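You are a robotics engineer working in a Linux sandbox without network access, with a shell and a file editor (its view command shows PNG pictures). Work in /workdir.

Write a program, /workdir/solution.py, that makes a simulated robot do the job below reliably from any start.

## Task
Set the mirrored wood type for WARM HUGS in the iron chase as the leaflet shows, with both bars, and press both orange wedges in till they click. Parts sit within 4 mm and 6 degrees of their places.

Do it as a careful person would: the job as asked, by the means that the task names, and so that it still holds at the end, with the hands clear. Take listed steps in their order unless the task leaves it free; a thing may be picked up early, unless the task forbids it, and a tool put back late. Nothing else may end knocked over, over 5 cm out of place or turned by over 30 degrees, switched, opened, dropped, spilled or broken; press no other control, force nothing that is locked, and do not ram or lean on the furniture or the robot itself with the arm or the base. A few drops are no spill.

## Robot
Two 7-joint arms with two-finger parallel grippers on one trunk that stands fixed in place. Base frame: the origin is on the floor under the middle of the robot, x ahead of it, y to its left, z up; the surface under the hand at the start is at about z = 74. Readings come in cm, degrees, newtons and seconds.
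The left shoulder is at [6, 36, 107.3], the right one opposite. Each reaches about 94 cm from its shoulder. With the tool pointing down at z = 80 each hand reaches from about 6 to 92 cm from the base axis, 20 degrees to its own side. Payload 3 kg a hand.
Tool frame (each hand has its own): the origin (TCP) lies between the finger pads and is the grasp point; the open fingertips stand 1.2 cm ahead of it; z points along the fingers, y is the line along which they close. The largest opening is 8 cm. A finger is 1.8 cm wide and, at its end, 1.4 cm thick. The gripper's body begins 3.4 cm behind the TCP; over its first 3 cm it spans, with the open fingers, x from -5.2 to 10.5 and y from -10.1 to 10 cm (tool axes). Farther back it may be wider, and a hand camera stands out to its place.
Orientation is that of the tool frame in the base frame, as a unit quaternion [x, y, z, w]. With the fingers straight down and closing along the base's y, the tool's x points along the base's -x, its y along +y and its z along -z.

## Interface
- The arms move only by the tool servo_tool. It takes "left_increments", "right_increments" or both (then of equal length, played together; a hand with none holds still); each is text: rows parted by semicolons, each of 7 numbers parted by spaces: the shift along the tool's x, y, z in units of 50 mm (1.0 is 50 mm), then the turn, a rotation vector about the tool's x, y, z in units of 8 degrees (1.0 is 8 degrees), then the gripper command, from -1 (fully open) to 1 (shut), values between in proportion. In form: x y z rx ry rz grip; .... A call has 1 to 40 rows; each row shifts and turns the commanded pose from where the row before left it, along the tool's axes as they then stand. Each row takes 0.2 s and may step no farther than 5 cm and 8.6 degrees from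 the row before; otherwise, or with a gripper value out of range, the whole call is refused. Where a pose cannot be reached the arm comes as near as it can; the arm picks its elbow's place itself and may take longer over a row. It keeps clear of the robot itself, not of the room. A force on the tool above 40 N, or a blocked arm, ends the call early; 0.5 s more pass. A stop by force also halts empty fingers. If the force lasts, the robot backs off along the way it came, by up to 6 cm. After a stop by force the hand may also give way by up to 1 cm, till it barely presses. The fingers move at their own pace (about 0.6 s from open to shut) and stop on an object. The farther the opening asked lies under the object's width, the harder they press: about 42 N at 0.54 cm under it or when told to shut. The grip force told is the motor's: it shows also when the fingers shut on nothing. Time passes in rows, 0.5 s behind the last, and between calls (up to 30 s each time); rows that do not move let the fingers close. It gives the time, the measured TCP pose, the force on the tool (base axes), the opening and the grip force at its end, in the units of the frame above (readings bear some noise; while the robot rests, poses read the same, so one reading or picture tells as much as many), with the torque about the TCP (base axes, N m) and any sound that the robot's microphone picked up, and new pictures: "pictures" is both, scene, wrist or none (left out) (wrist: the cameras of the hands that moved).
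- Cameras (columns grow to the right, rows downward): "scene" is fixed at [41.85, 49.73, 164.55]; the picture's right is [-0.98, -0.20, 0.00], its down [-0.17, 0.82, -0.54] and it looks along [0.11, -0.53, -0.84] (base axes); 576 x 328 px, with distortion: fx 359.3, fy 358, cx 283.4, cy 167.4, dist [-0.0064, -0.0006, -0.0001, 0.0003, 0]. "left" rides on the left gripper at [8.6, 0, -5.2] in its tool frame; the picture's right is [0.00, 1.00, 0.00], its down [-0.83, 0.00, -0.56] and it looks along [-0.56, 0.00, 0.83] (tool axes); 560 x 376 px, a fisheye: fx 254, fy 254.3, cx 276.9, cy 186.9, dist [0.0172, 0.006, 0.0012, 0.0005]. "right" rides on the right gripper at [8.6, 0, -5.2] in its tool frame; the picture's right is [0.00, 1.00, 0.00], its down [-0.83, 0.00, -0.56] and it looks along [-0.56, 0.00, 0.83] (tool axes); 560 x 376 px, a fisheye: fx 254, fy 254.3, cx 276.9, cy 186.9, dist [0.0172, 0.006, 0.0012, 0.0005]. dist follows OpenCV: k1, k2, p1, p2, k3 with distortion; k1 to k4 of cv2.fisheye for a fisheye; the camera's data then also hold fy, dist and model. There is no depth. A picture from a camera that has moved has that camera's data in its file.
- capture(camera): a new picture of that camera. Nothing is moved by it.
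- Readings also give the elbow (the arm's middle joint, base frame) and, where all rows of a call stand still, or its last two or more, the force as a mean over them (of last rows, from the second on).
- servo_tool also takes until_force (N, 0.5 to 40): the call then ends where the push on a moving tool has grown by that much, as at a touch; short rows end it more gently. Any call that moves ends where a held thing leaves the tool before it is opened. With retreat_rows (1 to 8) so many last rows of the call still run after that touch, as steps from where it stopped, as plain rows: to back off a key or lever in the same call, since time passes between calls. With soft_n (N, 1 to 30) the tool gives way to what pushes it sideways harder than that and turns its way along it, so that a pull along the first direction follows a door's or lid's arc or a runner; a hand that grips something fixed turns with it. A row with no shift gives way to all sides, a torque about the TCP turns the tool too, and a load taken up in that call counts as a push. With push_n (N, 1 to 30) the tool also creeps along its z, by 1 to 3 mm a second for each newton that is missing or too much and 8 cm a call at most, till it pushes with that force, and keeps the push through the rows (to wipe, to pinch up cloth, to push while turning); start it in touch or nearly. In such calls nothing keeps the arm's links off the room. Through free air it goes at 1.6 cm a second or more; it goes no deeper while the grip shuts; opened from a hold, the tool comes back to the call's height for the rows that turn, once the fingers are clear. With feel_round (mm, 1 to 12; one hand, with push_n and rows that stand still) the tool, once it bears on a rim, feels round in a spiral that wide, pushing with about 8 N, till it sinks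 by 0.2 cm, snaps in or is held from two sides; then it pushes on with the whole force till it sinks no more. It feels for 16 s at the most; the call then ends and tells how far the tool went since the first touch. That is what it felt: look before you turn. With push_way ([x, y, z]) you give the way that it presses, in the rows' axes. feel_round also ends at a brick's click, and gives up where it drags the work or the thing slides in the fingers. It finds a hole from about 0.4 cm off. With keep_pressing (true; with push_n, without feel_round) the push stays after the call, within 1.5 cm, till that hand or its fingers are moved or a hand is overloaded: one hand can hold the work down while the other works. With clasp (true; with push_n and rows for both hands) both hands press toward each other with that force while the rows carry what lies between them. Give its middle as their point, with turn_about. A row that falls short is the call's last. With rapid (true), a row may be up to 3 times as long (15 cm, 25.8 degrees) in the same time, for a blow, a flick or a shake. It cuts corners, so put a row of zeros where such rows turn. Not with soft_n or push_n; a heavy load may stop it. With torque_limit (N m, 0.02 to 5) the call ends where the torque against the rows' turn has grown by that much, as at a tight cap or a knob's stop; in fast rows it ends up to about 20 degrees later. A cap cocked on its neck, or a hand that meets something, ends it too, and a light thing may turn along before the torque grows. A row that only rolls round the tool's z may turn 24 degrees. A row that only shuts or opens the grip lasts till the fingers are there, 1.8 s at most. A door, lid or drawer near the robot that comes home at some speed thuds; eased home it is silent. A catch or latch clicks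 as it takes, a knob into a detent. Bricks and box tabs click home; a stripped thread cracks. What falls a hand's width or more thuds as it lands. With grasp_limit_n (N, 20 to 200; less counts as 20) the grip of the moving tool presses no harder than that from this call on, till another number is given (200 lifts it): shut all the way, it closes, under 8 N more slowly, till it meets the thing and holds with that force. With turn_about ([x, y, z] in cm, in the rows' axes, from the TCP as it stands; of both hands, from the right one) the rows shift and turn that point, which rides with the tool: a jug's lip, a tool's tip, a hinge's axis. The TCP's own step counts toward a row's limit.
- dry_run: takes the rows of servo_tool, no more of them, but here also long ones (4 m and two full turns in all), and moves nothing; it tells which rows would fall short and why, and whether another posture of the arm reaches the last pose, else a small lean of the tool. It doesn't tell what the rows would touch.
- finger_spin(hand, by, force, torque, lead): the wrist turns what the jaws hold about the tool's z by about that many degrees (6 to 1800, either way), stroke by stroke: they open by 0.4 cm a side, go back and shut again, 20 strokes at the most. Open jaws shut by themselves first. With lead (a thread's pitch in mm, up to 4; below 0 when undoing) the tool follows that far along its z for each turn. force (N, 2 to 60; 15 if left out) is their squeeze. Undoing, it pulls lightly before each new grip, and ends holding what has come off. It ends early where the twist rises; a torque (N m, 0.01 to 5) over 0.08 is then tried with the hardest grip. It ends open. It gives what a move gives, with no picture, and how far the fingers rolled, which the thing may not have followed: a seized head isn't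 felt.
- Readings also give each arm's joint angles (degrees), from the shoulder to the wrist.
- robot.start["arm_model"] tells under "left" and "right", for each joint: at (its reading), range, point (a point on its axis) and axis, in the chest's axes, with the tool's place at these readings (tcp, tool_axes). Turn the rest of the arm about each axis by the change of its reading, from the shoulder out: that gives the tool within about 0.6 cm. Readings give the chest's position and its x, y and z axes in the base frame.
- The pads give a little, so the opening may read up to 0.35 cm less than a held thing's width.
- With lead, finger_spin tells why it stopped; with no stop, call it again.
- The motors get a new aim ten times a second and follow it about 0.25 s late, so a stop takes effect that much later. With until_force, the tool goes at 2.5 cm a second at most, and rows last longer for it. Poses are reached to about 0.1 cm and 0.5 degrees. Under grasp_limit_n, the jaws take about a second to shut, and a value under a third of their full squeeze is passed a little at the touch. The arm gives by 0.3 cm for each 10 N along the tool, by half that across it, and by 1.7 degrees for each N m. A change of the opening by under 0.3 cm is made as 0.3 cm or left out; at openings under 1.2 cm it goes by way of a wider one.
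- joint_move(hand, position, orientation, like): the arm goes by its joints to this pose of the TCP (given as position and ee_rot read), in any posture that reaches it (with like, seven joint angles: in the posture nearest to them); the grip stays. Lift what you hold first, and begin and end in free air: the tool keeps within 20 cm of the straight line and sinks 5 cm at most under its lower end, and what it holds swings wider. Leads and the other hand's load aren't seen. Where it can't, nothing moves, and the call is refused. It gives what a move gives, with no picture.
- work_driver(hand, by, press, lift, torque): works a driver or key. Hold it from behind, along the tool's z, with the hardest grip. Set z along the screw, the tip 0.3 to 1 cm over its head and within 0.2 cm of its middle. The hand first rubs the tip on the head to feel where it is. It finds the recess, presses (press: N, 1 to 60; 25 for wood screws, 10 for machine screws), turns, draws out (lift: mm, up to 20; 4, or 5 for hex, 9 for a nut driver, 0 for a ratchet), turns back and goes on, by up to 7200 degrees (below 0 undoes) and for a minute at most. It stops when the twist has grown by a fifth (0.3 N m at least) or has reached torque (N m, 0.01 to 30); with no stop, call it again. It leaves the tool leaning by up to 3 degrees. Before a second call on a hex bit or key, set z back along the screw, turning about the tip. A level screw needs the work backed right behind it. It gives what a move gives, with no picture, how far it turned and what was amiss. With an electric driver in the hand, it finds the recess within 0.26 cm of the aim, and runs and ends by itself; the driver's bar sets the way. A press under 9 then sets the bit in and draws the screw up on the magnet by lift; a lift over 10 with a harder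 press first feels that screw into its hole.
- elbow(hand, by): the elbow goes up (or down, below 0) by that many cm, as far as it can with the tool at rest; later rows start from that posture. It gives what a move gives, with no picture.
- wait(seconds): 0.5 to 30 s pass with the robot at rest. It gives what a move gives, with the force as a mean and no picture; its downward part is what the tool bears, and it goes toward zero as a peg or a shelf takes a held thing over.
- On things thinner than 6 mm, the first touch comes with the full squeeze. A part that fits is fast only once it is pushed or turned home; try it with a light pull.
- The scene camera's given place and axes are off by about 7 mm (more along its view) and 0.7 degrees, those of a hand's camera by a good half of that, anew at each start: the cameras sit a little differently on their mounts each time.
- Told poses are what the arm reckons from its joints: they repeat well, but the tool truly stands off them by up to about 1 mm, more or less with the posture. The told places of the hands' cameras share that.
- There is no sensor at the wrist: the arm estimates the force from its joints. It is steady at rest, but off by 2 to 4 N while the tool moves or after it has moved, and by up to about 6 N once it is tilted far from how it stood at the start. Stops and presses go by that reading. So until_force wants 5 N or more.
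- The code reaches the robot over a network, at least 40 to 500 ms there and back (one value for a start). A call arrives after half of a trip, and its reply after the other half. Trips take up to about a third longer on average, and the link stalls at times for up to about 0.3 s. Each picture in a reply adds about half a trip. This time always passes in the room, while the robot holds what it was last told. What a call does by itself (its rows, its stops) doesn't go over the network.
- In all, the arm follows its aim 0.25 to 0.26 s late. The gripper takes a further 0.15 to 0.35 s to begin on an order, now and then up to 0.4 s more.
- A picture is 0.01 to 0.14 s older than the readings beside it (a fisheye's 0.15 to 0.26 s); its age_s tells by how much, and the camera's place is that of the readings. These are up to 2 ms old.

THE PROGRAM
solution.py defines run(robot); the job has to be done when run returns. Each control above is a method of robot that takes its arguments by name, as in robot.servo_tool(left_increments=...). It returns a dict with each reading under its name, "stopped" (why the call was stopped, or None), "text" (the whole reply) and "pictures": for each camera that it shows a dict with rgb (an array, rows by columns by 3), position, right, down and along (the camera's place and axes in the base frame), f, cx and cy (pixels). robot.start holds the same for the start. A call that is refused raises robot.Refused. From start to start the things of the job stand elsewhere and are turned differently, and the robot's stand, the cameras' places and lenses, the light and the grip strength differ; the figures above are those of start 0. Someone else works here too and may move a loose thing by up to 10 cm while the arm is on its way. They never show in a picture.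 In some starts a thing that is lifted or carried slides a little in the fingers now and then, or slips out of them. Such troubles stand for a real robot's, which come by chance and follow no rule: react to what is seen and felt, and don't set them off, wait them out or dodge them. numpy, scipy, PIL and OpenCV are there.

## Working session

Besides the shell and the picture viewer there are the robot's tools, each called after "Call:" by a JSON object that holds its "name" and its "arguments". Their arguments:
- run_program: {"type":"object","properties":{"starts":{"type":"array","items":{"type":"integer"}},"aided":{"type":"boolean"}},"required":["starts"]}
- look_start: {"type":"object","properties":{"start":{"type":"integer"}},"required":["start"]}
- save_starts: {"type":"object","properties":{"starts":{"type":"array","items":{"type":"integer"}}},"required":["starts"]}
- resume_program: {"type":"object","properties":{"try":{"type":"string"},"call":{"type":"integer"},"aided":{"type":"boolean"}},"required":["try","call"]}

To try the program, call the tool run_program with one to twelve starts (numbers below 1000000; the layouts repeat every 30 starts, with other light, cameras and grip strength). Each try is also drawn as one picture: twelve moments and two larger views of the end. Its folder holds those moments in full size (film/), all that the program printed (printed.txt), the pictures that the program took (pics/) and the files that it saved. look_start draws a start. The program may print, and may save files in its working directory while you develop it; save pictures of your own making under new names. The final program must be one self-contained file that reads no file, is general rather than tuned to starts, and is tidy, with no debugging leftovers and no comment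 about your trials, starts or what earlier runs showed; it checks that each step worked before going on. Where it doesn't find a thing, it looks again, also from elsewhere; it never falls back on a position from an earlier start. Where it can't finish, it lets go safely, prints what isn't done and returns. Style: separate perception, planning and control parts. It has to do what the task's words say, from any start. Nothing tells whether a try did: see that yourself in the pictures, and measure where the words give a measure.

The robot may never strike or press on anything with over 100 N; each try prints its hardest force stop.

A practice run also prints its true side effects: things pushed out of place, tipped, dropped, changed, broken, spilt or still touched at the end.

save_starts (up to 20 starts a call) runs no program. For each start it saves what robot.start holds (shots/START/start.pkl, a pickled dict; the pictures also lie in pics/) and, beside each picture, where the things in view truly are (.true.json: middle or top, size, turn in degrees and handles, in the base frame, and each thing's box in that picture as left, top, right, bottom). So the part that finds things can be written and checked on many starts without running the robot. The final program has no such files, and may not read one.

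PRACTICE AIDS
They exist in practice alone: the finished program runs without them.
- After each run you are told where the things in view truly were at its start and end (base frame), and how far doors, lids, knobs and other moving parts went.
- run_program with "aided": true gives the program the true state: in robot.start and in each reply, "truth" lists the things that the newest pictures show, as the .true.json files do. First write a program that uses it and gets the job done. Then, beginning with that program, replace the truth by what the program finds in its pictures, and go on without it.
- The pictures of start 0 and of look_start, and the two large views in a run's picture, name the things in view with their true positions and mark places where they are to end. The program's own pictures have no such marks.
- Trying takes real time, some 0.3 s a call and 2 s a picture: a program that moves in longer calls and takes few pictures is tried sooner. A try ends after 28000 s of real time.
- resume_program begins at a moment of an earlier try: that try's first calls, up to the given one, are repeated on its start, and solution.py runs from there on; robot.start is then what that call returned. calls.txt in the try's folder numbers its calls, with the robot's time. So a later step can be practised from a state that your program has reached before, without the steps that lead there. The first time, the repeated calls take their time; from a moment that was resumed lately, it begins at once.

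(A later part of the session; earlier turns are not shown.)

```bash
cd /workdir && cat src/32_parts.py src/45_debug.py dev/lg.sh dev/lib.py dev/build.py
```

```text
# --- Finding the parts -------------------------------------------------------

GLYPH_SCALE, GLYPH_HALF = 8, 2.5
GLYPH_YAWS = np.arange(0, 360, 6)
GLYPH_DISC = np.linalg.norm(grid_on(Pose(), GLYPH_HALF, GLYPH_SCALE), axis=-1) < GLYPH_HALF
SLOPES = [turn(turn(Z, way) @ X, 20) for way in range(0, 360, 45)]
FAR, CLOSE = 4.5, 11.0
LEAST_SCORE = {"block": 0.62, "wedge": 0.55, "bar": 0.45}


def stamp(shape, yaw, half, scale, blur):
    """A block's inked face as a chart on that face would show it."""
    count, fine = 2 * int(half * scale) + 1, 4
    image = np.zeros((count * fine,) * 2, np.uint8)
    loops = [(loop @ turn(Z, -yaw)[:2, :2])[:, ::-1] * scale * fine + (count * fine - 1) / 2
             for loop in shape.loops]
    cv2.fillPoly(image, [np.rint(loop * 16).astype(np.int32) for loop in loops], 1, shift=4)
    image = cv2.resize(image.astype(np.float32), (count, count), interpolation=cv2.INTER_AREA)
    return cv2.GaussianBlur(image, (0, 0), blur * scale)


def standardised(rows):
    return unit(rows - rows.mean(-1, keepdims=True)).astype(np.float32)


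STAMPS = standardised(np.array([stamp(shape, yaw, GLYPH_HALF, GLYPH_SCALE, 0.12)[GLYPH_DISC]
                                for shape in BLOCKS.values() for yaw in GLYPH_YAWS]))


def by_score(guess):
    return -guess[0]


class Sighting:
    """A part in a picture: for each shape it might have, scores and poses, the best first."""

    def __init__(self, guesses, detail=0.0, doubt=0.15):
        guesses = {shape: sorted(found, key=by_score) for shape, found in guesses.items()}
        self.shape = max(guesses, key=lambda shape: guesses[shape][0][0])
        self.score, self.pose = guesses[self.shape][0]
        self.guesses = {shape: found for shape, found in guesses.items() if found[0][0] > self.score - doubt}
        self.detail, self.name = detail, None

    def fallen(self):
        return self.shape.kind == "block" and self.pose.R[2, 2] < 0.5

    def worth(self):
        return min(self.detail, CLOSE) * self.score ** 2

    def solids(self):
        return self.shape.solids_at(self.pose)

    def overlaps(self, other):
        near = np.linalg.norm(self.pose.p - other.pose.p) < 1.8
        return near or gap(self.solids(), other.solids()) < -0.7


def summits(chart, image, blur, least):
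    """The places on a chart where the smoothed image peaks."""
    soft = cv2.GaussianBlur(image, (0, 0), blur * chart.scale)
    return chart.points[(soft == cv2.dilate(soft, disc(3 * chart.scale))) & (soft > least)]


def in_full_view(view, point, radius):
    ring = point + radius * np.array([turn(Z, way) @ X for way in range(0, 360, 30)])
    return view.shows(np.vstack([point, ring])).all()


def grade(match):
    """Spreads out correlations, as the letters' bold faces differ only in their slits."""
    return 1 - 0.9 * np.sqrt(np.clip(1 - match, 0, 1))


def match_glyphs(view, plane, known):
    """For each block, the turns at which its glyph matches the ink near the plane's origin."""
    chart = Chart(view, plane, GLYPH_HALF + 1, GLYPH_SCALE, known)
    windows = sliding_window_view(chart(view.ink), GLYPH_DISC.shape)
    matches = standardised(windows[:, :, GLYPH_DISC].reshape(-1, STAMPS.shape[1])) @ STAMPS.T
    places = grid_on(Pose(), 1, GLYPH_SCALE).reshape(-1, 3) - (BODY / 2 + RELIEF) * Z
    scores, spots = (a.reshape(len(BLOCKS), -1) for a in (grade(matches.max(0)), matches.argmax(0)))
    guesses = {}
    for shape, score, spot in zip(BLOCKS.values(), scores, spots):
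        peaks = (score >= np.roll(score, 1)) & (score > np.roll(score, -1)) & (score > score.max() - 0.1)
        guesses[shape] = [(float(score[i]), plane @ Pose(places[spot[i]], turn(Z, GLYPH_YAWS[i])))
                          for i in np.union1d(np.flatnonzero(peaks), [score.argmax()])]
    return Sighting(guesses)


class Blob:
    """The paint round a point, seen along the ray, to compare a part's silhouette with."""

    def __init__(self, view, point, colour, known, half=3.5):
        ray = unit(point - view.pose.p)
        side = unit(np.cross(ray, X))
        self.plane = Pose(point, np.column_stack([side, np.cross(ray, side), ray]))
        self.chart = Chart(view, self.plane, half, 10, known)
        self.eye = self.plane.inverse() @ view.pose.p
        self.body = self.chart(view.paint(*PART_PAINTS[colour]))
        self.ink = self.chart(view.paint("ink"))
        self.middle = np.average(self.chart.points, (0, 1), self.body + 1e-9)

    def drawn(self, points):
        rays = self.plane.inverse() @ points - self.eye
        flat = (self.eye - rays * self.eye[2] / rays[:, 2:])[:, 1::-1]
        return np.rint((flat * self.chart.scale + len(self.body) // 2) * 16).astype(np.int32)

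    def cover(self, shape, pose):
        body, ink = np.zeros_like(self.body), np.zeros_like(self.body)
        cv2.fillConvexPoly(body, cv2.convexHull(self.drawn(pose @ shape.vertices)), 1, shift=4)
        body *= self.chart.open
        shared = (body * self.body).sum()
        if shape.loops and pose.R[:, 2] @ self.plane.R[:, 2] < -0.1:
            face = np.insert(shape.loops[0], 2, BODY / 2 + RELIEF, axis=1)
            cv2.fillPoly(ink, [self.drawn(pose @ face)], 1, shift=4)
        stained = 0.7 * (np.abs(ink - self.ink) * body).sum()
        return float((shared - stained) / (body.sum() + self.body.sum() - shared + 1))


def match_silhouettes(view, bench, point, shapes, known):
    """Tries each way that these shapes can lie against the blob of their paint."""
    blob = Blob(view, point, shapes[0].colour, known)
    ground, guesses = bench.ground(blob.middle), {}
    for shape in shapes:
        guesses[shape] = []
        for stance in shape.stances[1:] if shape.loops else shape.stances:
            place = view.toward(blob.middle, shape.resting(point, stance, ground).p[2])
            poses = [Pose(place, turn(Z, yaw) @ stance) for yaw in range(0, 360, 12)]
            scores = np.array([blob.cover(shape, pose) for pose in poses])
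            best = scores.argmax()
            guesses[shape] += [(scores[i], poses[i]) for i in (best, best - len(poses) // 2)]
    return Sighting(guesses)


def sight_block(view, bench, point, missing, known):
    """A block by its glyph, level or leaning, or else a missing one that has fallen over."""
    face = view.toward(point, bench.ground(point) + BODY + RELIEF)
    found = match_glyphs(view, Pose(face), known)
    if 0.4 < found.score < 0.82 and bench.uneven(face, 3.5):
        leaning = max((match_glyphs(view, Pose(face + 0.2 * Z, R), known) for R in SLOPES), key=lambda s: s.score)
        found = leaning if leaning.score > found.score + 0.03 else found
    if found.score > 0.64:
        return [found]
    return [match_silhouettes(view, bench, point, missing, known)] if missing else []


def sight_bar(view, bench, shape, chart):
    """The longest stripe of the bar's paint with other colours on both sides of it."""
    painted, seen = chart(view.paint(shape.colour)), chart.open.astype(np.float32)
    if painted.sum() < 8 * chart.scale ** 2:
        return []
    score, pose = -1, None
    for yaw in range(0, 180, 6):
        core, near, far = (rectangle_filter(vec(*half), yaw, chart.scale, 10.5)
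                           for half in ((7.5, 0.6), (8.2, 1.5), (9.5, 2.6)))
        inside, around = (cv2.filter2D(painted, -1, k / k.sum()) for k in (core, far - near))
        shown = cv2.filter2D(seen, -1, core / core.sum())
        scores = (inside - 1.5 * around) / np.maximum(shown, 0.7) ** 0.5
        if scores.max() > score:
            score, pose = float(scores.max()), Pose(chart.points.reshape(-1, 3)[scores.argmax()], turn(Z, yaw))
    poses = [shape.resting(pose.p, pose.R @ stance, bench.ground(pose.p)) for stance in shape.stances]
    return [Sighting({shape: [(score, Pose(view.toward(pose.p, p.p[2]), p.R)) for p in poses]})]


def likeness(view, shape, pose, support, known=()):
    """How well a fitted part explains the picture, from 0 to about 1."""
    if shape.loops and pose.R[:, 2] @ unit(view.pose.p - pose.p) > 0.3 and pose.R[2, 2] > 0.5:
        chart = Chart(view, pose @ Pose((0, 0, BODY / 2 + RELIEF)), 2.2, 20)
        face = (np.abs(grid_on(Pose(), 2.2, 20)[..., :2]) < shape.size[:2] / 2 + 0.05).all(-1) & chart.open
        match = correlation(*(a.ravel() for a in (chart(view.ink), stamp(shape, 0, 2.2, 20, 0.075), face)))
        return 0.3 * support + 0.7 * float(grade(match)) + 0.1
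    if shape.kind == "bar":
        return support
    return 0.7 * support + 0.3 * Blob(view, pose.p, shape.colour, known).cover(shape, pose)


def measure(view, bench, shape, guess, known):
    """Fits a part as it lies level and, where the ground is uneven, as it leans."""
    hiding = known + bench.chase_solids()[1:]
    level = shape.resting(guess.p, shape.levelled(guess.R), bench.ground(guess.p))
    level = Pose(view.toward(guess.p, level.p[2]), level.R)
    pose, support = fit_part(view, shape, Prior(level, (0.6, 0.6, 0.02), (0.1, 0.1, 8)), hiding)
    best = (likeness(view, shape, pose, support, known), pose)
    if bench.uneven(np.vstack([pose.p, pose @ shape.vertices]), 0.8):
        pose, _ = fit_part(view, shape, Prior(guess, (0.6, 0.6, 0.4), (12, 12, 8)), hiding)
        sink = bench.headroom(shape, pose)
        pose = Pose(view.toward(pose.p, pose.p[2] - sink), pose.R) if abs(sink) < 0.6 else pose
        pose, support = fit_part(view, shape, Prior(pose, (0.3, 0.3, 0.08), (4, 4, 4)), hiding, (4, 3, 2))
        score = likeness(view, shape, pose, support, known)
        best = (score, pose) if score > best[0] + 0.03 else best
    return best


def examine(view, bench, sighting, known):
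    """The sighting with its likeliest guesses fitted to the picture."""
    ranked = sorted(((score, shape, pose) for shape, found in sighting.guesses.items() for score, pose in found),
                    key=by_score)
    guesses = {}
    for _, shape, pose in ranked[:10]:
        guesses.setdefault(shape, []).append(measure(view, bench, shape, pose, known))
    return Sighting(guesses, sighting.detail, 0.15 if sighting.fallen() else 0.05)


def sight_parts(view, bench, shapes, missing):
    """What the picture shows of the loose parts, measured where they are close."""
    known = bench.form_solids()
    masks = [box.grown(0.1) for box in known]
    chart = Chart(view, bench.table.pose.at_height(bench.height + 2), bench.table.size[:2] / 2, 3, masks)
    chart.open &= (view.detail(chart.points) > FAR) & ~bench.leaflet_floor().covers(chart.points)
    found = [s for shape in shapes if shape.kind == "bar" for s in sight_bar(view, bench, shape, chart)]
    if WEDGE in shapes:
        found += [match_silhouettes(view, bench, point, [WEDGE], masks)
                  for point in summits(chart, chart(view.paint("orange")), 0.8, 0.25) if in_full_view(view, point, 2)]
    if any(shape.kind == "block" for shape in shapes):
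        wooden = chart(view.paint("ink") + 0.4 * view.paint("brown") + 0.3 * view.paint("wood"))
        found += [s for point in summits(chart, wooden, 1, 0.15) if in_full_view(view, point, 2.3)
                  for s in sight_block(view, bench, point, missing, masks)]
    kept = []
    for sighting in sorted(found, key=lambda s: 0.3 * s.fallen() - s.score):
        if sighting.score > 0.45 and not any(sighting.overlaps(other) for other in kept):
            sighting.detail = float(view.detail(sighting.pose.p))
            sighting = examine(view, bench, sighting, known) if sighting.detail > CLOSE else sighting
            if sighting.score > LEAST_SCORE[sighting.shape.kind]:
                kept.append(sighting)
    return kept


def measure_held(view, shape, held):
    """The held part's pose in the tool's axes, where it may have slid or pivoted, and its likeness."""
    sink = 0.02 if shape.kind == "bar" else 0.3
    prior = Prior(view.tool @ held, (0.4, 0.04, sink), (0.5, 8, 0.5), view.tool.R)
    slides = [(0, 0, 0), (0, 0.5, 0), (0.7, 0, 0), (-0.7, 0, 0), (0, 0, 15), (0, 0, -15)]
    best = (0, held)
    for x, z, pivot in slides:
        start = view.tool @ Pose((x, 0, z), turn(Y, pivot)) @ held
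        pose, support = fit_part(view, shape, prior, [], (14, 9, 5, 3, 2, 2), start)
        best = min(best, (likeness(view, shape, pose, support), view.tool.inverse() @ pose), key=by_score)
        if best[0] > 0.9:
            break
    return best


import pickle, time
LOG = {"n": 0, "clock": 0, "truth": []}
np.set_printoptions(suppress=True, linewidth=250, precision=2)
TRUE_NAMES = {'heart': 'heart block', 'snowflake': 'snowflake block', 'fir': 'fir block', 'reglet': 'brown reglet bar', 'foot stick': 'blue foot stick', 'left wedge': 'orange quoin wedge', 'right wedge': 'orange quoin wedge', **{c: f'letter {c.lower()} block' for c in 'MRAWSGUH'}}
def note(*a):
    def f(v):
        if isinstance(v, (float, np.floating)): return '%.2f' % v
        if isinstance(v, tuple): return '(' + ' '.join(f(x) for x in v) + ')'
        return str(v)
    with open('log.txt', 'a') as o: o.write('%6.1f ' % LOG['clock'] + ' '.join(f(v) for v in a) + '\n')
def log_reply(arm, reply, part, options):
    LOG['clock'] = reply['clock']
    if reply.get('truth'): LOG['truth'] = reply['truth']
    note('   .', arm.side[0], part[-1].p, arm.pose.p - part[-1].p, '%.1f' % misturn(arm.pose.R, part[-1].R), 'F', arm.force, 'w', arm.opening, options.get('until_force', ''), (reply['stopped'] or '')[:110], reply.get('heard') or '', [l[:150] for l in reply['text'].split('\n') if 'short' in l] or '')
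def log_view(arm, picture, reply):
    LOG['n'] += 1; m = arm.camera.mount
    pickle.dump((picture, arm.pose.p, arm.pose.R, reply.get('truth'), arm.opening, (m.p, m.R), LOG.get('state') and LOG['state']()), open('v%03d_%s.pkl' % (LOG['n'], arm.side), 'wb'))
    note('view', LOG['n'], arm.side)
def true_of(name, p):
    found = [t for t in LOG['truth'] if t['name'] == TRUE_NAMES[name]]
    return min(found, key=lambda t: np.linalg.norm(p - t['centre'])) if found else None
def versus(name, pose):
    t = true_of(name, pose.p)
    if not t: return ''
    lift = 0.1 if name in BLOCKS else 0
    return 'vs truth %s yaw %.1f tilt %.0f/%d' % (pose.p + lift * Z - t['centre'], wrap(heading(pose.R[:, 0]) - t['yaw'], 360 / min(2, len(SHAPES[name].twins))), angle_between(pose.R[:, 2], Z), t['tilt'])
def log_bench(job):
    bench = job.bench
    def state():
        box = lambda b: (b.pose.p, b.pose.R, b.size)
        return dict(table=box(bench.table), board=box(bench.board), leaflet=box(bench.leaflet), chase=(bench.chase.p, bench.chase.R), form={n: (p.p, p.R) for n, p in bench.form.items()}, hand=bench.in_hand, held=job.held and (job.held.p, job.held.R),
                    loose=[(s.name, [n for n in SHAPES if SHAPES[n] is s.shape][0], s.pose.p, s.pose.R, s.score, s.detail) for s in bench.sightings])
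    LOG['state'] = state
    note('BENCH', bench.board.pose.p, bench.board.size, bench.chase.p, [(s.name, round(float(s.score), 2)) for s in bench.sightings])
def log_sighting(name, s):
    if s is None: return note('SIGHT', name, 'none')
    score, pose = s.guesses[SHAPES[name]][0]
    note('SIGHT', name, score, s.detail, pose.p, heading(pose.R[:, 0]), angle_between(pose.R[:, 2], Z), versus(name, pose), [round(float(g[0]), 2) for gs in s.guesses.values() for g in gs][:5])
def log_hold(job, name, score, held):
    note('HOLD', name, score, held.p - job.held.p, turn_vector(held.R @ job.held.R.T), versus(name, job.arm.pose @ held))
def log_setting(bench, name, score, pose):
    local = SHAPES[name].twin_near(bench.chase.inverse() @ pose, PLACES[name].R)
    note('SET', name, score, local.p - PLACES[name].p, turn_vector(local.R @ PLACES[name].R.T), versus(name, pose))


#!/bin/bash
grep -v '    \. ' /workdir/runs/$1/log.txt | grep -v ' view ' | cut -c1-${2:-190}
import glob,pickle,sys,time,os
sys.path.insert(0,'/workdir/dev')
for _f in sorted(glob.glob('/workdir/src/*.py')): exec(compile(open(_f).read(),_f,'exec'))
from cam import load,save
np.set_printoptions(suppress=True,linewidth=200,precision=2)
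def getview(f,cams):
    d=load(f); pic,p,R,T=d[:4]; op=d[4] if len(d)>4 else 8
    side='left' if 'left' in f.split('/')[-1] else 'right'
    tool=Pose(p,R); v=View(pic,cams[side],tool,hand_solids(tool,op)); v.truth=T; return v
def alltruth(s):
    T={}
    for t in [t for f in glob.glob(f'/workdir/runs/011_start{s}/survey*.pkl') for t in load(f)[3]]:
        T[t['name']+(str(round(t['centre'][0]/2))+str(round(t['centre'][1]/2)) if 'wedge' in t['name'] else '')]=t
    return T
def draw(v,items,scale=2,gain=1.4):
    im=cv2.resize(np.clip(v.lens['rgb']*gain,0,255).astype(np.uint8),None,fx=scale,fy=scale,interpolation=cv2.INTER_CUBIC)
    for P,c in items:
        for q in v.project(P).reshape(-1,2): cv2.circle(im,tuple(np.round((q+.5)*scale-.5).astype(int).tolist()),1,c,-1)
    return im
TN={'heart block':'heart','snowflake block':'snowflake','fir block':'fir','brown reglet bar':'reglet','blue foot stick':'foot stick',**{f'letter {c.lower()} block':c for c in 'MRAWSGUH'}}
def getcams(s):
    cams={'left':Camera(),'right':Camera()}
    for k in cams:
        f=f'/workdir/tmp/mount_{s}_{k}.pkl'
        if os.path.exists(f): cams[k].mount=Pose(*load(f))
    return cams
def crop(v,p,items,r=60,scale=3,gain=1.4):
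    im=draw(v,items,scale,gain); c=((v.project(p)+.5)*scale).astype(int); im=np.pad(im,((r*scale,)*2,(r*scale,)*2,(0,0)))
    c=np.clip(c,0,[im.shape[1]-2*r*scale,im.shape[0]-2*r*scale])
    return im[c[1]:c[1]+2*r*scale,c[0]:c[0]+2*r*scale].copy()
def sheet(tiles,n):
    tiles=list(tiles); tiles+=[tiles[0]*0]*(-len(tiles)%n)
    return np.vstack([np.hstack(tiles[i:i+n]) for i in range(0,len(tiles),n)])
def getbench(s):
    cams=getcams(s)
    V=[getview(f,cams) for f in sorted(glob.glob(f'/workdir/runs/011_start{s}/survey*.pkl'))]
    b=find_board(V,74.6); return cams,V,Bench(find_table(V,b),b,find_chase(V,b),find_leaflet(V[2:4],b))

def restore(run,n):
    f=glob.glob(f'/workdir/runs/{run}/v{n:03d}_*.pkl')[0]; pic,p,R,T,op,m,S=load(f)
    cam=Camera(); cam.mount=Pose(*m); tool=Pose(p,R); v=View(pic,cam,tool,hand_solids(tool,op)); v.truth=T; v.opening=op
    if not S: return v,None
    bx=lambda k: Box(Pose(*S[k][:2]),S[k][2])
    B=Bench(bx('table'),bx('board'),Pose(*S['chase']),bx('leaflet')); B.form={n:Pose(*q) for n,q in S['form'].items()}; B.in_hand=S['hand']
    for name,sh,p,R,sc,de in S['loose']:
        s=Sighting({SHAPES[sh]:[(sc,Pose(p,R))]},de); s.name=name; B.sightings.append(s)
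    if S.get('held'): v.held=Pose(*S['held']); v.load=SHAPES[B.in_hand].solids_at(tool@v.held) if B.in_hand else []
    return v,B
def edgepts(v,pose,edges,solids=()):
    P=pose@edges[:,:3]; ray=unit(v.pose.p-P); f=np.maximum((ray*(edges[:,6:9]@pose.R.T)).sum(1),(ray*(edges[:,9:12]@pose.R.T)).sum(1))
    return P[(f>0)&v.shows(P,solids)]
def nviews(run): return len(glob.glob(f'/workdir/runs/{run}/v*.pkl'))
import glob,sys
final=len(sys.argv)>1
t=''.join(open(f).read() for f in sorted(glob.glob('/workdir/src/*.py')) if not (final and 'debug' in f))
if final: t=''.join(l for l in t.splitlines(True) if '#dbg' not in l)
compile(t,'solution','exec'); open('/workdir/solution.py','w').write(t); print(len(t.splitlines()),'lines')
```

```bash
cd /workdir && cat src/30_view.py src/31_fixtures.py
```

```text
# =============================================================================
# Perception
# =============================================================================

# Each paint runs along a line of (log red/green, log blue/green), from glare to deep shade.
PAINTS = {
    "ink": [(0.24, -0.06), (1.2, 0.0)],
    "wood": [(0.17, -0.34), (0.26, -0.58), (0.31, -0.9)],
    "brown": [(0.28, -0.27), (0.43, -0.5)],
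    "orange": [(0.53, -0.55), (0.6, -0.8), (0.68, -1.3)],
    "blue": [(-0.1, 0.13), (-0.35, 0.33)],
    "green": [(-0.14, -0.15), (-0.22, -0.22), (-0.3, -0.26)],
    "table": [(0.06, -0.14), (0.12, -0.23)],
    "iron": [(-0.01, 0.02), (0.02, -0.03)],
}
CHROMA = np.arange(-1.6, 1.6, 0.02)
CONTRAST = np.array([[0.33, 0.34, 0.33], [1.2, -1.2, 0], [0.4, 0.4, -0.8]], np.float32)


def paint_tables():
    """For every chromaticity, how likely it is to be each of the paints."""
    grid = np.stack(np.meshgrid(CHROMA, CHROMA, indexing="ij"), -1)
    distance = {}
    for name, line in PAINTS.items():
        stops = np.vstack([np.linspace(a, b, 25) for a, b in zip(line, line[1:])])
        distance[name] = ((grid[:, :, None] - stops) ** 2).sum(-1).min(-1)
    nearest = np.min(list(distance.values()), axis=0)
    odds = {name: np.exp((nearest - d) / (2 * 0.05 ** 2)) for name, d in distance.items()}
    total = sum(odds.values())
    return {name: (value / total).astype(np.float32) for name, value in odds.items()}


PAINT_TABLES = paint_tables()


class Camera:
    """What has been learnt about a hand's camera: how it sits and its colour cast."""

    def __init__(self):
        self.mount = Pose()
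        self.cast = np.zeros(2)


class View:
    """One picture of a hand's fisheye camera, with the hand and its load as they stood."""

    def __init__(self, picture, camera, tool, hand, load=()):
        self.lens, self.camera, self.tool, self.hand, self.load = picture, camera, tool, hand, list(load)
        left, _, right = np.linalg.svd(np.array([picture[k] for k in ("right", "down", "along")]).T)
        self.told = Pose(picture["position"], left @ right)
        raw = picture["rgb"].astype(np.float32)
        self.rgb = cv2.GaussianBlur(raw, (0, 0), 0.6)
        soft = np.log(cv2.GaussianBlur(raw, (0, 0), 1.0) + 4)
        chroma = soft[..., [0, 2]] - soft[..., [1]]
        green = (chroma[..., 0] < -0.12) & (chroma[..., 1] < -0.05) & (raw[..., 1] > 25)
        if green.sum() > 8000:
            camera.cast = np.median(chroma[green], axis=0) - PAINTS["green"][1]
        cells = (chroma - camera.cast - CHROMA[0]) / (CHROMA[1] - CHROMA[0])
        self.cells = tuple(np.moveaxis(np.clip(np.rint(cells), 0, len(CHROMA) - 1), -1, 0).astype(int))
        red, blue = np.moveaxis(self.rgb[..., [0, 2]] * np.exp(-camera.cast), -1, 0)
        redness = (red + blue - 2 * self.rgb[..., 1]) / (self.rgb.mean(-1) + 30)
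        self.ink = np.clip(redness + 0.06, 0, None).astype(np.float32)
        self.painted = {}

    @property
    def pose(self):
        return self.told @ self.camera.mount

    def paint(self, *names):
        """How much each pixel looks like one of these paints."""
        if names not in self.painted:
            self.painted[names] = sum(PAINT_TABLES[name] for name in names)[self.cells]
        return self.painted[names]

    def project(self, points):
        local, k = self.pose.inverse() @ points, self.lens["dist"]
        radius = np.hypot(local[..., 0], local[..., 1]) + 1e-12
        t = np.arctan2(radius, local[..., 2])
        t2 = t * t
        scale = t * (1 + t2 * (k[0] + t2 * (k[1] + t2 * (k[2] + t2 * k[3])))) / radius
        return (local[..., :2] * scale[..., None] * (self.lens["f"], self.lens["fy"])
                + (self.lens["cx"], self.lens["cy"]))

    def shows(self, points, solids=()):
        """Which points are in the picture and hidden neither by the hand nor by the solids."""
        pixels, (rows, columns) = self.project(points), self.ink.shape
        seen = np.linalg.norm(pixels - (self.lens["cx"], self.lens["cy"]), axis=-1) < columns / 2 - 12
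        seen &= (pixels[..., 1] > 4) & (pixels[..., 1] < rows - 5)
        eye = self.pose.p
        for box in (*self.hand, *solids):
            seen[seen] = ~box.blocks(eye, points[seen])
        return seen

    def toward(self, point, z):
        """The place at this height that the picture shows where it shows the point."""
        eye = self.pose.p
        return eye + (point - eye) * (z - eye[2]) / (point[2] - eye[2])

    def detail(self, points):
        """Pixels per cm on a level surface at these points."""
        way = self.pose.p - points
        distance = np.linalg.norm(way, axis=-1)
        return self.lens["f"] / distance * np.sqrt(np.abs(way[..., 2]) / distance)


def read(image, pixels):
    """The image's values at an array of pixel positions."""
    flat = pixels.reshape(len(pixels), -1, 2).astype(np.float32)
    values = cv2.remap(image, flat, None, cv2.INTER_LINEAR)
    return values.reshape(pixels.shape[:-1] + image.shape[2:])


def grid_on(plane, half, scale):
    """Points on a pose's x-y plane, this many to the cm, indexed by x and then y."""
    ticks = [np.arange(-int(h * scale), int(h * scale) + 1) / scale for h in np.broadcast_to(half, 2)]
    x, y = np.meshgrid(*ticks, indexing="ij")
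    return plane @ np.stack([x, y, np.zeros_like(x)], -1)


class Chart:
    """A picture redrawn on a plane, without the hand and what lies before or behind the solids."""

    def __init__(self, view, plane, half, scale, solids=()):
        self.scale = scale
        self.points = grid_on(plane, half, scale)
        self.pixels = view.project(self.points)
        coarse = view.shows(self.points[::2, ::2])
        beyond = 2 * self.points[::2, ::2] - view.pose.p
        for box in solids:
            coarse[coarse] = ~box.blocks(view.pose.p, beyond[coarse])
        self.open = coarse.repeat(2, 0).repeat(2, 1)[:len(self.points), :self.points.shape[1]]

    def __call__(self, image):
        return read(image, self.pixels) * self.open


def disc(diameter):
    return cv2.getStructuringElement(cv2.MORPH_ELLIPSE, (int(diameter) | 1,) * 2)


def patches(mask, opening):
    """The connected parts of a mask once thinner things are removed, largest first."""
    mask = cv2.morphologyEx(mask.astype(np.uint8), cv2.MORPH_OPEN, disc(opening))
    count, labels, stats, _ = cv2.connectedComponentsWithStats(mask)
    order = sorted(range(1, count), key=lambda i: -stats[i, cv2.CC_STAT_AREA])
    return [labels == i for i in order[:25]]


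def rectangle_round(points):
    """The smallest level rectangle round the points, with its y along the longer side."""
    middle, sides, angle = cv2.minAreaRect(points[:, :2].astype(np.float32))
    angle = wrap(angle + (90 if sides[0] > sides[1] else 0), 180)
    return Pose((*middle, points[0, 2]), turn(Z, angle)), sorted(sides)


def correlation(a, b, weight):
    """The weighted correlation of two arrays over their last axis."""
    total = weight.sum(-1, keepdims=True) + 1e-9
    a, b = (v - (v * weight).sum(-1, keepdims=True) / total for v in (a, b))
    return (a * b * weight).sum(-1) / np.sqrt((a * a * weight).sum(-1) * (b * b * weight).sum(-1) + 1e-9)


# --- Fitting a model's edges to a picture ------------------------------------

class Evidence:
    """Edge points found in a picture, each a measure of the model's shift across it."""

    def __init__(self, points, slopes, offsets, weights):
        self.points, self.slopes, self.offsets, self.weights = points, slopes, offsets, weights

    def rows(self, centre):
        """How a shift and a turn about the centre move each edge, in pixels."""
        return np.hstack([self.slopes, np.cross(self.points - centre, self.slopes)])

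    def support(self):
        """The share of the visible edges that lie where the model has them."""
        return float((self.weights * np.exp(-0.5 * (self.offsets / 1.2) ** 2)).sum()
                     / max(len(self.weights), 15))


def find_edges(view, pose, edges, reach, solids, kind, paints=None):
    """Searches across the visible edges of a "solid", of its "rim" only, or round a "face".

    Without paints the face is one of ink.
    """
    points = pose @ edges[:, :3]
    way, first, second = (edges[:, i:i + 3] @ pose.R.T for i in (3, 6, 9))
    ray = unit(view.pose.p - points)
    facing = np.stack([(ray * first).sum(1), (ray * second).sum(1)])
    rim = (facing.max(0) > 0) & (facing.min(0) <= 0)
    seen = {"solid": rim | (facing.min(0) > 0.15), "rim": rim, "face": facing[0] > 0.2}[kind] & view.shows(points, solids)
    if not seen.any():
        return Evidence(points[:0], points[:0], np.zeros(0), np.zeros(0))
    outward = (second if kind == "face" else first + second)[seen]
    points, way, rim = points[seen], way[seen], rim[seen]
    moved = view.project(points + np.vstack([np.zeros(3), np.eye(3) * 1e-3])[:, None])
    pixels, slope = moved[0], np.moveaxis(moved[1:] - moved[0], 0, -1) / 1e-3
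    along = unit(np.einsum("nij,nj->ni", slope, way))
    across = along[:, ::-1] * (1, -1)
    across *= np.sign(np.einsum("ni,nij,nj->n", across, slope, outward) + 1e-9)[:, None]

    steps = np.arange(-reach - 3, reach + 3.1, 0.5)
    strip = (pixels[:, None, None] + steps[:, None, None] * across[:, None, None]
             + vec(-1.5, 0, 1.5)[:, None] * along[:, None, None])
    if paints:
        colour, member = read(view.rgb, strip).mean(2), read(view.paint(*paints), strip).mean(2)
        change = np.linalg.norm((colour[:, 7:-3] - colour[:, 3:-7]) @ CONTRAST.T, axis=2)
        strength = change / (colour.mean((1, 2))[:, None] + 20)
        inside, outside = member[:, :-10], member[:, 10:]
        bounded = np.where(rim[:, None], np.clip(inside - outside, 0, 1), inside * outside)
        trust = 0.1 + 0.9 * (inside if kind == "face" else bounded)
    else:
        ink = read(view.ink, strip).mean(2)
        strength, trust = np.clip(ink[:, 3:-7] - ink[:, 7:-3], 0, None) * 1.5, np.ones((len(ink), 1))
    steps, every = steps[5:-5], np.arange(len(points))
    merit = np.sqrt(strength) * trust * np.exp(-0.5 * (steps / (0.6 * reach)) ** 2)
    peak = (strength[:, 1:-1] >= strength[:, :-2]) & (strength[:, 1:-1] > strength[:, 2:])
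    best = (merit[:, 1:-1] * peak).argmax(1) + 1
    before, at, after = (strength[every, best + i] for i in (-1, 0, 1))
    offsets = steps[best] + np.clip(0.25 * (before - after) / (before - 2 * at + after - 1e-9), -0.25, 0.25)
    weights = np.clip(at / 0.12, 0, 1) * np.broadcast_to(trust, strength.shape)[every, best] * peak.any(1)
    return Evidence(points, np.einsum("ni,nij->nj", across, slope), offsets, weights)


def solve(rows, offsets, weights, reach, stiffness, slack):
    """The robust least-squares step, held by a prior that would like it to be slack."""
    step = np.zeros(rows.shape[1])
    for scale in (1.0, 0.5, 0.3, 0.3):
        robust = weights / (1 + ((offsets - rows @ step) / (scale * reach)) ** 2) ** 2
        step = np.linalg.solve((rows.T * robust) @ rows + stiffness,
                               (rows.T * robust) @ offsets + stiffness @ slack)
    return step


class Prior:
    """Where a thing is expected, and how surely along and about the given axes."""

    def __init__(self, pose, shift, tilt, axes=np.eye(3)):
        self.pose = pose
        frame = np.kron(np.eye(2), axes)
        self.stiffness = frame @ np.diag(np.r_[shift, np.radians(tilt)] ** -2.0) @ frame.T

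    def slack(self, pose):
        return np.r_[self.pose.p - pose.p, np.radians(turn_vector(self.pose.R @ pose.R.T))]


def fit(gather, prior, reaches, start=None):
    """Moves a model until its edges lie on the picture's; gives its pose and support."""
    pose = start or prior.pose
    for reach in reaches:
        found = gather(pose, reach)
        rows = np.vstack([e.rows(pose.p) for e in found])
        offsets, weights = (np.concatenate([getattr(e, k) for e in found]) for k in ("offsets", "weights"))
        pose = pose.nudged(solve(rows, offsets, weights, reach, prior.stiffness, prior.slack(pose)))
    return pose, float(np.mean([e.support() for e in gather(pose, 2)]))


PART_PAINTS = {"wood": ("wood", "brown", "ink"), "brown": ("brown", "orange", "wood"),
               "orange": ("orange", "brown"), "blue": ("blue",)}
CHASE_PAINTS = ("iron", "table")
CHASE_RIM = solid_edges(corners((2 * OUTER[0], 2 * OUTER[1], RAIL + BED)) + (RAIL - BED) / 2 * Z)[::2]


def fit_part(view, shape, prior, solids, reaches=(8, 5, 3, 2, 2), start=None):
    def gather(pose, reach):
        relief = shape.solids_at(pose)[1:]
        found = [find_edges(view, pose, shape.edges, reach, solids + relief, "solid", PART_PAINTS[shape.colour])]
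        if shape.loops and pose.R[:, 2] @ unit(view.pose.p - pose.p) > 0.3:
            found.append(find_edges(view, pose, shape.outline, reach, solids, "face"))
        return found
    return fit(gather, prior, reaches, start)


def chase_edges(view, chase, reach, solids):
    """Far from the fit only the chase's rim against the board is unmistakable."""
    if reach > 4:
        return find_edges(view, chase, CHASE_RIM, reach, solids, "rim", CHASE_PAINTS)
    return find_edges(view, chase, CHASE_EDGES, reach, solids, "face", CHASE_PAINTS)


def fit_chase(view, chase, solids):
    """The best of the fits from where the chase was and from round about; a shadow can mislead one."""
    prior = Prior(chase, (0.5, 0.5, 0.03), (0.1, 0.1, 3))

    def fitted(shift, reaches):
        return fit(lambda pose, reach: [chase_edges(view, pose, reach, solids)], prior, reaches, chase.shifted(shift))

    fine = (4, 3, 2, 2)
    stayed = fitted(0, fine)
    shifts = [way * step for way in (X, Y) for step in (-0.5, -0.25, 0.25, 0.5)]
    moved = max([fitted(0, (16, 10, 6, *fine))] + [fitted(shift, fine) for shift in shifts], key=lambda f: f[1])
    return moved if moved[1] > stayed[1] + 0.04 else stayed


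def calibrate(views, chase, height_doubt):
    """Fits a camera's mount together with the chase that its views show."""
    camera = views[0].camera
    prior = Prior(chase, (2, 2, height_doubt), (0.02, 0.02, 10))
    mount_prior = Prior(Pose(), (0.3, 0.3, 0.3), (0.35, 0.35, 0.35))
    stiffness = np.zeros((12, 12))
    stiffness[:6, :6], stiffness[6:, 6:] = prior.stiffness, mount_prior.stiffness
    for reach in (24, 16, 10, 6, 4, 3, 2, 2):
        found = [chase_edges(view, chase, reach, []) for view in views]
        rows = np.vstack([np.hstack([e.rows(chase.p), -e.rows(view.pose.p) @ np.kron(np.eye(2), view.told.R)])
                          for e, view in zip(found, views)])
        offsets, weights = (np.concatenate([getattr(e, k) for e in found]) for k in ("offsets", "weights"))
        slack = np.r_[prior.slack(chase), mount_prior.slack(camera.mount)]
        step = solve(rows, offsets, weights * 0.2, reach, stiffness, slack)
        chase, camera.mount = chase.nudged(step[:6]), camera.mount.nudged(step[6:])
    return chase, float(np.mean([e.support() for e in found]))


# --- The board, the chase and the leaflet ------------------------------------

def mosaic(views, height, paints):
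    """How much the table's places look like these paints, taken from all the views."""
    total, weight = 0, 1e-6
    for view in views:
        chart = Chart(view, Pose((60, 0, height)), (45, 70), 2)
        share = view.detail(chart.points) ** 4 * chart.open
        total, weight = total + share * chart(view.paint(*paints)), weight + share
    return chart, total / weight


def find_board(views, height):
    chart, green = mosaic(views, height, ["green"])
    found = patches(green > 0.5, 5)
    if not found or found[0].sum() < 600 * chart.scale ** 2:
        return None
    pose, sides = rectangle_round(chart.points[found[0]])
    return Box(pose.shifted(-BOARD / 2 * Z), (sides[0] + 0.5, sides[1] + 0.5, BOARD))


def find_table(views, board):
    """The table round the board, as far as its front edge; the floor beyond is wooden."""
    foot = board.pose.shifted(-BOARD / 2 * Z)
    chart, floor = mosaic(views, foot.p[2], ("brown", "wood", "orange"))
    x, y, _ = np.moveaxis(foot.inverse() @ chart.points, -1, 0)
    front = -board.size[0] / 2
    beside = np.abs(y) < board.size[1] / 2 - 5
    while front > -board.size[0] / 2 - 8 and floor[beside & (np.abs(x - front + 0.5) < 0.3)].mean() < 0.5:
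        front -= 0.25
    side = board.size[1] / 2 + 15
    return span((front - 0.25, board.size[0] / 2 + 18), (-side, side), (-10, 0)).moved(foot)


def rectangle_filter(half, yaw, scale, width):
    """A kernel that is one on a turned rectangle."""
    points = grid_on(Pose(R=turn(Z, -yaw)), width, scale)[..., :2]
    return np.clip((half - np.abs(points)) * scale + 0.5, 0, 1).prod(-1).astype(np.float32)


def find_chase(views, board):
    """The grey frame with the green board round it; its foot is the side towards the robot."""
    top = board.pose.p[2] + BOARD / 2
    chart, grey = mosaic(views, top + 1.2, ["iron"])
    green = mosaic(views, top + 1.2, ["green"])[1]
    best = (0.9, None)
    for yaw in range(-40, 41, 4):
        inner, outer, near, far = (rectangle_filter(half, yaw, chart.scale, 14) for half in (
            vec(*INNER), vec(*OUTER), vec(*OUTER) + 0.5, vec(*OUTER) + 2))
        score = sum(cv2.filter2D(image.astype(np.float32), -1, ring / ring.sum())
                    for image, ring in ((grey - green, outer - inner), (green - grey, far - near)))
        if score.max() > best[0]:
            place = chart.points.reshape(-1, 3)[score.argmax()]
            best = (score.max(), Pose(place, turn(Z, yaw)).at_height(top + BED))
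    return best[1]


def find_leaflet(views, board):
    """Matches the leaflet's dark panels on planes that lean behind the board."""
    width, height = LEAFLET_SIZE
    pattern = grid_on(Pose((13, 0, 0)), (12, width / 2 - 1), 1.5)
    dark = sum((np.abs(pattern[..., :2] - (up, left)) < np.array(LEAFLET_PANEL[::-1]) / 2).all(-1)
               for left, up in LEAFLET_PANELS).astype(np.float32)
    dark = cv2.GaussianBlur(dark, (0, 0), 0.7)
    shade = [-np.log(cv2.GaussianBlur(view.rgb.mean(-1), (0, 0), 2) + 20) for view in views]
    foot = board.pose.shifted(-BOARD / 2 * Z)

    def match(back, yaw):
        sheet = foot @ Pose((back, 0, 0), turn(Z, yaw) @ turn(Y, LEAFLET_LEAN - 90))
        score = weight = 0
        for view, image in zip(views, shade):
            chart = Chart(view, sheet @ Pose((13, 0, 0)), (12, width / 2 + 17), 1.5)
            values, seen = (np.moveaxis(sliding_window_view(a, dark.shape[1], axis=1), 1, 0).reshape(-1, dark.size)
                            for a in (chart(image), chart.open))
            score, weight = score + correlation(values, dark.ravel(), seen) * seen.sum(1), weight + seen.sum(1)
        score = score / np.maximum(weight, dark.size / 2)
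        side = (score.argmax() - (len(score) - 1) / 2) / 1.5
        return score.max(), back, yaw, sheet @ Pose((0, side, 0))

    def best(backs, yaws):
        return max((match(back, yaw) for back in backs for yaw in yaws), key=lambda m: m[0])

    _, back, yaw, _ = best(board.size[0] / 2 + np.arange(0, 15, 1.5), (-12, -6, 0, 6, 12))
    score, _, _, sheet = best(back + np.arange(-1.2, 1.3, 0.4), yaw + np.arange(-4.5, 5, 1.5))
    thickness = 10
    return Box(sheet @ Pose((height / 2, 0, -thickness / 2)), (height, width, thickness)) if score > 0.4 else None
```

```bash
cd /workdir && ls runs | tail -15; ls runs/014_start29 | grep -v '^v[0-9]' ; grep -n -m3 -B12 -A6 'blocked' runs/014_start29/log.txt | cut -c1-260 | head -50; head -c 1500 runs/014_start29/calls.txt
```

```text
011_start9
012_start3
012_start9
013_start0
013_start3
013_start4
013_start9
014_start0
014_start11
014_start16
014_start2
014_start22
014_start25
014_start29
014_start5
calls.txt
film
film.png
log.txt
pics
printed.txt
solution.py
393- 493.4    . r [63.77  0.43 82.9 ] [-0.01 -0.01  0.  ] 0.3 F [-1.   0.8  1.6] w 7.99    
394- 494.2    . r [63.77  0.43 83.02] [0.01 0.02 0.  ] 0.3 F [-0.5  1.2  1. ] w 7.99    
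395- 497.8    . r [ 40. -42. 100.] [ 0.06 -0.06 -0.02] 0.4 F [0.3 0.2 0.1] w 7.99    
396- 498.7    . l [ 40.  42. 100.] [ 0.11 -0.07 -0.1 ] 0.4 F [-1.9 -0.9 -2.4] w 7.99    
397- 499.6    . r [ 40. -42. 100.] [ 0.11 -0.05 -0.01] 0.2 F [-0.1 -0.7 -0.3] w 7.99    
398- 503.0    . l [64.32  0.31 82.81] [ 0.18  0.1  -0.16] 0.5 F [-1.3  0.5 -1.5] w 7.99    
399- 503.7    . l [64.49  0.4  82.66] [ 0.03  0.03 -0.  ] 0.5 F [-1.4  0.2 -1.5] w 7.99    
400- 503.7 view 68 left
401- 503.7 SIGHT S 0.97 15.56 [64.33  0.76 76.06] -90.31 0.01 vs truth [ 0.03 -0.04 -0.04] yaw -0.3 tilt 0/0 [0.97, 0.9]
402- 503.7 SETBACK S there is no way to take the S
403- 505.4    . l [64.49  0.4  82.66] [ 0.03  0.03 -0.  ] 0.5 F [-1.4  0.2 -1.4] w 7.99    
404- 506.2    . l [64.49  0.4  83.02] [ 0.02  0.03 -0.03] 0.5 F [ 0.4 -0.7 -1.1] w 7.99    
405: 509.8    . l [ 40.  42. 100.] [ 5.4  -9.55 -3.65] 19.7 F [-0.7 -2.1 -2.4] w 7.99  stopped in row 12 (left hand): the arm was blocked; the commanded pose is now the measured one  
406: 509.8 SETBACK S stopped in row 12 (left hand): the arm was blocked; the commanded pose is now the measured one
407- 510.6    . l [45.4  32.45 96.35] [-0.04  0.    0.01] 0.1 F [ 0.2 -0.7 -3.1] w 7.99    
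408- 511.4    . l [45.4  32.45 96.35] [-0.04  0.    0.  ] 0.1 F [ 0.2 -0.6 -3.1] w 7.99    
409- 514.7    . l [64.33  0.76 82.56] [0.17 0.06 0.03] 0.3 F [-1.7  0.4 -2.1] w 7.99    
410- 515.5    . l [64.48  0.81 82.59] [ 0.04  0.01 -0.03] 0.4 F [-0.7  0.1 -2.5] w 7.99    
411- 515.5 view 69 left
412- 515.5 SIGHT S 0.95 15.45 [64.31  0.78 76.06] -90.16 0.00 vs truth [ 0.01 -0.02 -0.04] yaw -0.2 tilt 0/0 [0.95, 0.91]
413- 515.5 SETBACK S there is no way to take the S
414- 517.6    . l [64.48  0.81 82.59] [ 0.04  0.02 -0.03] 0.4 F [-0.7  0.1 -2.5] w 7.99    
415- 518.4    . l [64.48  0.81 83.02] [0.01 0.02 0.02] 0.4 F [ 1.6 -0.8 -2.8] w 7.99    
416: 521.9    . l [ 40.  42. 100.] [ 4.66 -8.39 -3.45] 11.4 F [-0.2 -1.9 -1.6] w 7.99  stopped in row 11 (left hand): the arm was blocked; the commanded pose is now the measured one  
417- 521.9 SETBACK S stopped in row 11 (left hand): the arm was blocked; the commanded pose is now the measured one
418- 522.7    . l [44.66 33.61 96.55] [0.01 0.04 0.  ] 0.2 F [-0.1 -1.9 -1.6] w 7.99    
419- 523.5    . l [44.66 33.61 96.55] [0.01 0.04 0.  ] 0.2 F [-0.1 -1.9 -1.6] w 7.99    
420- 525.1    . l [ 40.  42. 100.] [ 4.56 -8.26 -3.39] 11.1 F [ 0.3 -1.3 -1. ] w 7.99  stopped in row 2 (left hand): the arm was blocked; the commanded pose is now the measured one  
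421- 525.1 SETBACK S stopped in row 2 (left hand): the arm was blocked; the commanded pose is now the measured one
422- 525.8    . l [44.56 33.74 96.61] [-0.01  0.    0.  ] 0.0 F [ 0.3 -1.3 -1. ] w 7.99    
1 2.4 s servo_tool
2 4.0 s servo_tool
3 5.6 s servo_tool
4 6.3 s servo_tool
5 8.0 s servo_tool
6 8.8 s servo_tool
7 10.8 s servo_tool
8 12.4 s servo_tool
9 13.2 s servo_tool
10 14.9 s servo_tool
11 15.7 s servo_tool
12 17.8 s servo_tool
13 22.4 s servo_tool
14 23.2 s servo_tool
15 24.6 s servo_tool
16 25.4 s servo_tool
17 28.8 s servo_tool
18 29.6 s servo_tool
19 30.9 s servo_tool
20 31.7 s servo_tool
21 34.1 s servo_tool
22 34.9 s servo_tool
23 37.4 s servo_tool
24 38.2 s servo_tool
25 39.5 s servo_tool
26 40.3 s servo_tool
27 42.1 s servo_tool
28 45.3 s servo_tool
29 46.3 s servo_tool
30 49.5 s servo_tool
31 52.5 s servo_tool
32 53.3 s servo_tool
33 54.7 s servo_tool
34 55.5 s servo_tool
35 58.9 s servo_tool
36 59.7 s servo_tool
37 61.0 s servo_tool
38 61.8 s servo_tool
39 64.2 s servo_tool
40 65.0 s servo_tool
41 67.5 s servo_tool
42 68.3 s servo_tool
43 69.5 s servo_tool
44 70.3 s servo_tool
45 73.6 s servo_tool
46 74.4 s servo_tool
47 76.0 s servo_tool
48 76.8 s servo_tool
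49 78.5 s servo_tool
50 79.2 s servo_tool
51 81.1 s servo_tool
52 81.9 s servo_tool
53 84.7 s servo_tool
54 86.7 s servo_tool
55 87.5 s servo_tool
56 89.2 s servo_tool
57 90.0 s servo_tool
58 91.7 s servo_tool
59 92.5 s servo_tool
60 94.3 s servo_tool
61 95.1 s servo_tool
62 110.6 s servo_tool
63 110.7 s dry_run
64 115.1 s servo_tool
65 115.9 s servo_tool
66 116.8 s dry_run
67 118.2 s servo_tool
68 120.0 s servo_tool
69 121.2 s servo_tool
70 122.4 s servo_tool
71 125.0 s servo_tool
72 125.8 s servo_too
```

```bash
cd /workdir && grep -n ' 50[0-9]\.[0-9] s' runs/014_start29/calls.txt; grep -n -m1 -B4 -A3 'blocked' runs/014_start0/log.txt | cut -c1-220
cat > solution.py <<'EOF'
import numpy as np
def show(tag, r):
    print(tag, r['left_position'], 'J', r['left_joint angles'], 'E', r['left_elbow'], '| R', r['right_joint angles'], r['right_elbow'])
def run(robot):
    show('start', robot.start)
    r = robot.elbow(hand='left', by=5); show('elbow5', r); print(r['text'][:300])
    r = robot.elbow(hand='left', by=20); show('elbow20', r); print(r['text'][:300])
    r = robot.elbow(hand='right', by=20); show('elbow20r', r); print(r['text'][:300])
EOF
```

```text
301:301 503.0 s servo_tool
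302:302 503.7 s servo_tool
303:303 505.4 s servo_tool
304:304 506.2 s servo_tool
305:305 506.9 s dry_run
306:306 509.8 s servo_tool
359- 432.5    . l [59.3  -0.77 82.67] [ 0.02 -0.02  0.07] 0.6 F [ 1.5  1.  -0.2] w 8.00    
360- 432.5 view 57 left
361- 432.5 chase [ 0.02 -0.03 -0.  ] 0.01 0.85
362- 432.5 SET G 0.89 [-0.02 -0.32  0.  ] [ 0.02 -0.03  0.08] vs truth [0.05 0.02 0.04] yaw -0.9 tilt 0/0
363: 436.6    . l [ 40.  42. 100.] [  5.18 -11.53  -4.48] 19.2 F [0.4 0.  0.6] w 8.00  stopped in row 12 (left hand): the arm was blocked; the commanded pose is now the measured one  
364- 436.6 SETBACK U stopped in row 12 (left hand): the arm was blocked; the commanded pose is now the measured one
365- 437.4    . l [45.18 30.47 95.52] [-0.01 -0.01  0.  ] 0.0 F [0.3 0.  0.6] w 8.00    
366- 438.1    . l [45.18 30.47 95.52] [ 0.   -0.01  0.01] 0.0 F [0.2 0.  0.6] w 8.00    
```

Call:
{"name": "resume_program", "arguments": {"try": "014_start29", "call": 304}}

```text
start 29: the program ran to its end; ended at 509 s after 3 calls; force stops 0; side effects: none; picture: runs/015_start29/film.png
truly, at the start (base frame, cm): letter w block middle [77.5, -27.5, 75.8], turned -34.0 degrees; letter a block middle [83.2, 22.6, 75.2], turned 143.0 degrees; letter r block middle [46.3, -3.1, 75.8], turned -79.0 degrees; letter m block middle [65.4, 21.8, 75.8], turned 11.0 degrees; heart block middle [70.6, 30.3, 75.8], turned -169.0 degrees; brown reglet bar middle [50.8, 9.5, 75.4], turned -88.0 degrees; fir block middle [63.8, -16.8, 75.8], turned 2.0 degrees; letter h block middle [53.7, 32.0, 75.8], turned 35.0 degrees; letter u block middle [75.1, -8.7, 75.8], turned -7.0 degrees; letter g block middle [74.3, 20.4, 75.8], turned -64.0 degrees; letter s block middle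 [71.8, -21.7, 75.8], turned 121.0 degrees; snowflake block middle [42.2, 9.8, 75.5], turned 79.0 degrees; blue foot stick middle [55.9, -36.0, 75.4], turned 6.0 degrees; orange quoin wedge middle [57.8, 19.8, 75.3], turned 62.0 degrees; orange quoin wedge middle [44.8, 2.9, 75.3], turned -42.0 degrees; iron chase middle [65.3, -2.0, 75.4], turned -90.0 degrees
truly, at the end (base frame, cm): letter w block middle [69.1, -7.6, 76.2], turned -90.0 degrees; letter a block middle [69.1, -4.1, 76.2], turned -90.0 degrees; letter r block middle [69.1, -1.3, 76.2], turned -90.0 degrees; letter m block middle [69.1, 1.8, 76.2], turned -90.0 degrees; heart block middle [69.1, 4.7, 76.2], turned -90.0 degrees; brown reglet bar middle [66.7, -1.9, 75.8], turned -90.0 degrees; fir block middle [63.8, -16.8, 75.8], turned 2.0 degrees; letter h block middle [53.7, 32.0, 75.8], turned 35.0 degrees; letter u block middle [75.1, -8.7, 75.8], turned -7.0 degrees; letter g block middle [74.3, 20.4, 75.8], turned -64.0 degrees; letter s block middle [64.3, 0.8, 76.2], turned -90.0 degrees; snowflake block middle [64.3, 4.2, 76.2], turned 90.0 degrees; blue foot stick middle [55.9, -36.0, 75.4], turned 7.0 degrees; orange quoin wedge middle [57.8, 19.8, 75.3], turned 62.0 degrees; orange quoin wedge middle [44.8, 2.9, 75.3], turned -42.0 degrees; iron chase middle [65.3, -2.0, 75.4], turned -90.0 degrees
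start [64.53, 0.45, 83.01] J [163.1, -68.9, -114.3, 89.9, -67.4, 67.8, -42.4] E [37.61, 37.7, 115.51] | R [-35.7, -34.0, 26.8, 159.6, 18.5, 52.8, -44.7] [-1.2, -26.19, 137.59]
elbow5 [64.52, 0.44, 83.0] J [163.7, -67.5, -115.8, 90.1, -65.7, 66.5, -42.8] E [37.41, 37.39, 116.1] | R [-35.7, -34.1, 26.8, 159.6, 18.5, 52.8, -44.7] [-1.2, -26.19, 137.59]
clock: 507.1
left_position: [64.52, 0.44, 83.0]
left_ee_rot: [0.8, 0.6, 0.003, -0.002]
left_ft_force: [1.3, -0.9, -0.4]
left_ft_torque: [0.08, 0.13, -0.21]
left_gripper_width: 7.99
left_grip_force: 0.0
left_joint angles: [163.7, -67.5, -115.8, 90.1, -65.7, 66.5, -42.8]
left_elbow: [37.41, 37.39, 116
elbow20 [64.52, 0.45, 82.99] J [163.7, -67.5, -115.8, 90.1, -65.7, 66.5, -42.8] E [37.41, 37.39, 116.1] | R [-35.7, -34.0, 26.8, 159.6, 18.5, 52.8, -44.7] [-1.2, -26.19, 137.59]
clock: 508.0
left_position: [64.52, 0.45, 82.99]
left_ee_rot: [0.8, 0.6, 0.003, -0.002]
left_ft_force: [1.3, -0.9, -0.4]
left_ft_torque: [0.09, 0.12, -0.21]
left_gripper_width: 7.99
left_grip_force: 0.1
left_joint angles: [163.7, -67.5, -115.8, 90.1, -65.7, 66.5, -42.8]
left_elbow: [37.41, 37.39, 11
elbow20r [64.52, 0.45, 83.0] J [163.8, -67.5, -115.9, 90.0, -65.7, 66.5, -42.9] E [37.41, 37.39, 116.1] | R [-27.9, -32.4, 18.7, 160.0, 12.7, 51.6, -40.1] [-1.91, -28.8, 138.19]
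clock: 509.1
left_position: [64.52, 0.45, 83.0]
left_ee_rot: [0.8, 0.6, 0.003, -0.002]
left_ft_force: [-0.5, -0.8, -1.2]
left_ft_torque: [0.06, -0.05, -0.17]
left_gripper_width: 7.99
left_grip_force: 0.0
left_joint angles: [163.8, -67.5, -115.9, 90.0, -65.7, 66.5, -42.9]
left_elbow: [37.41, 37.39, 1
```

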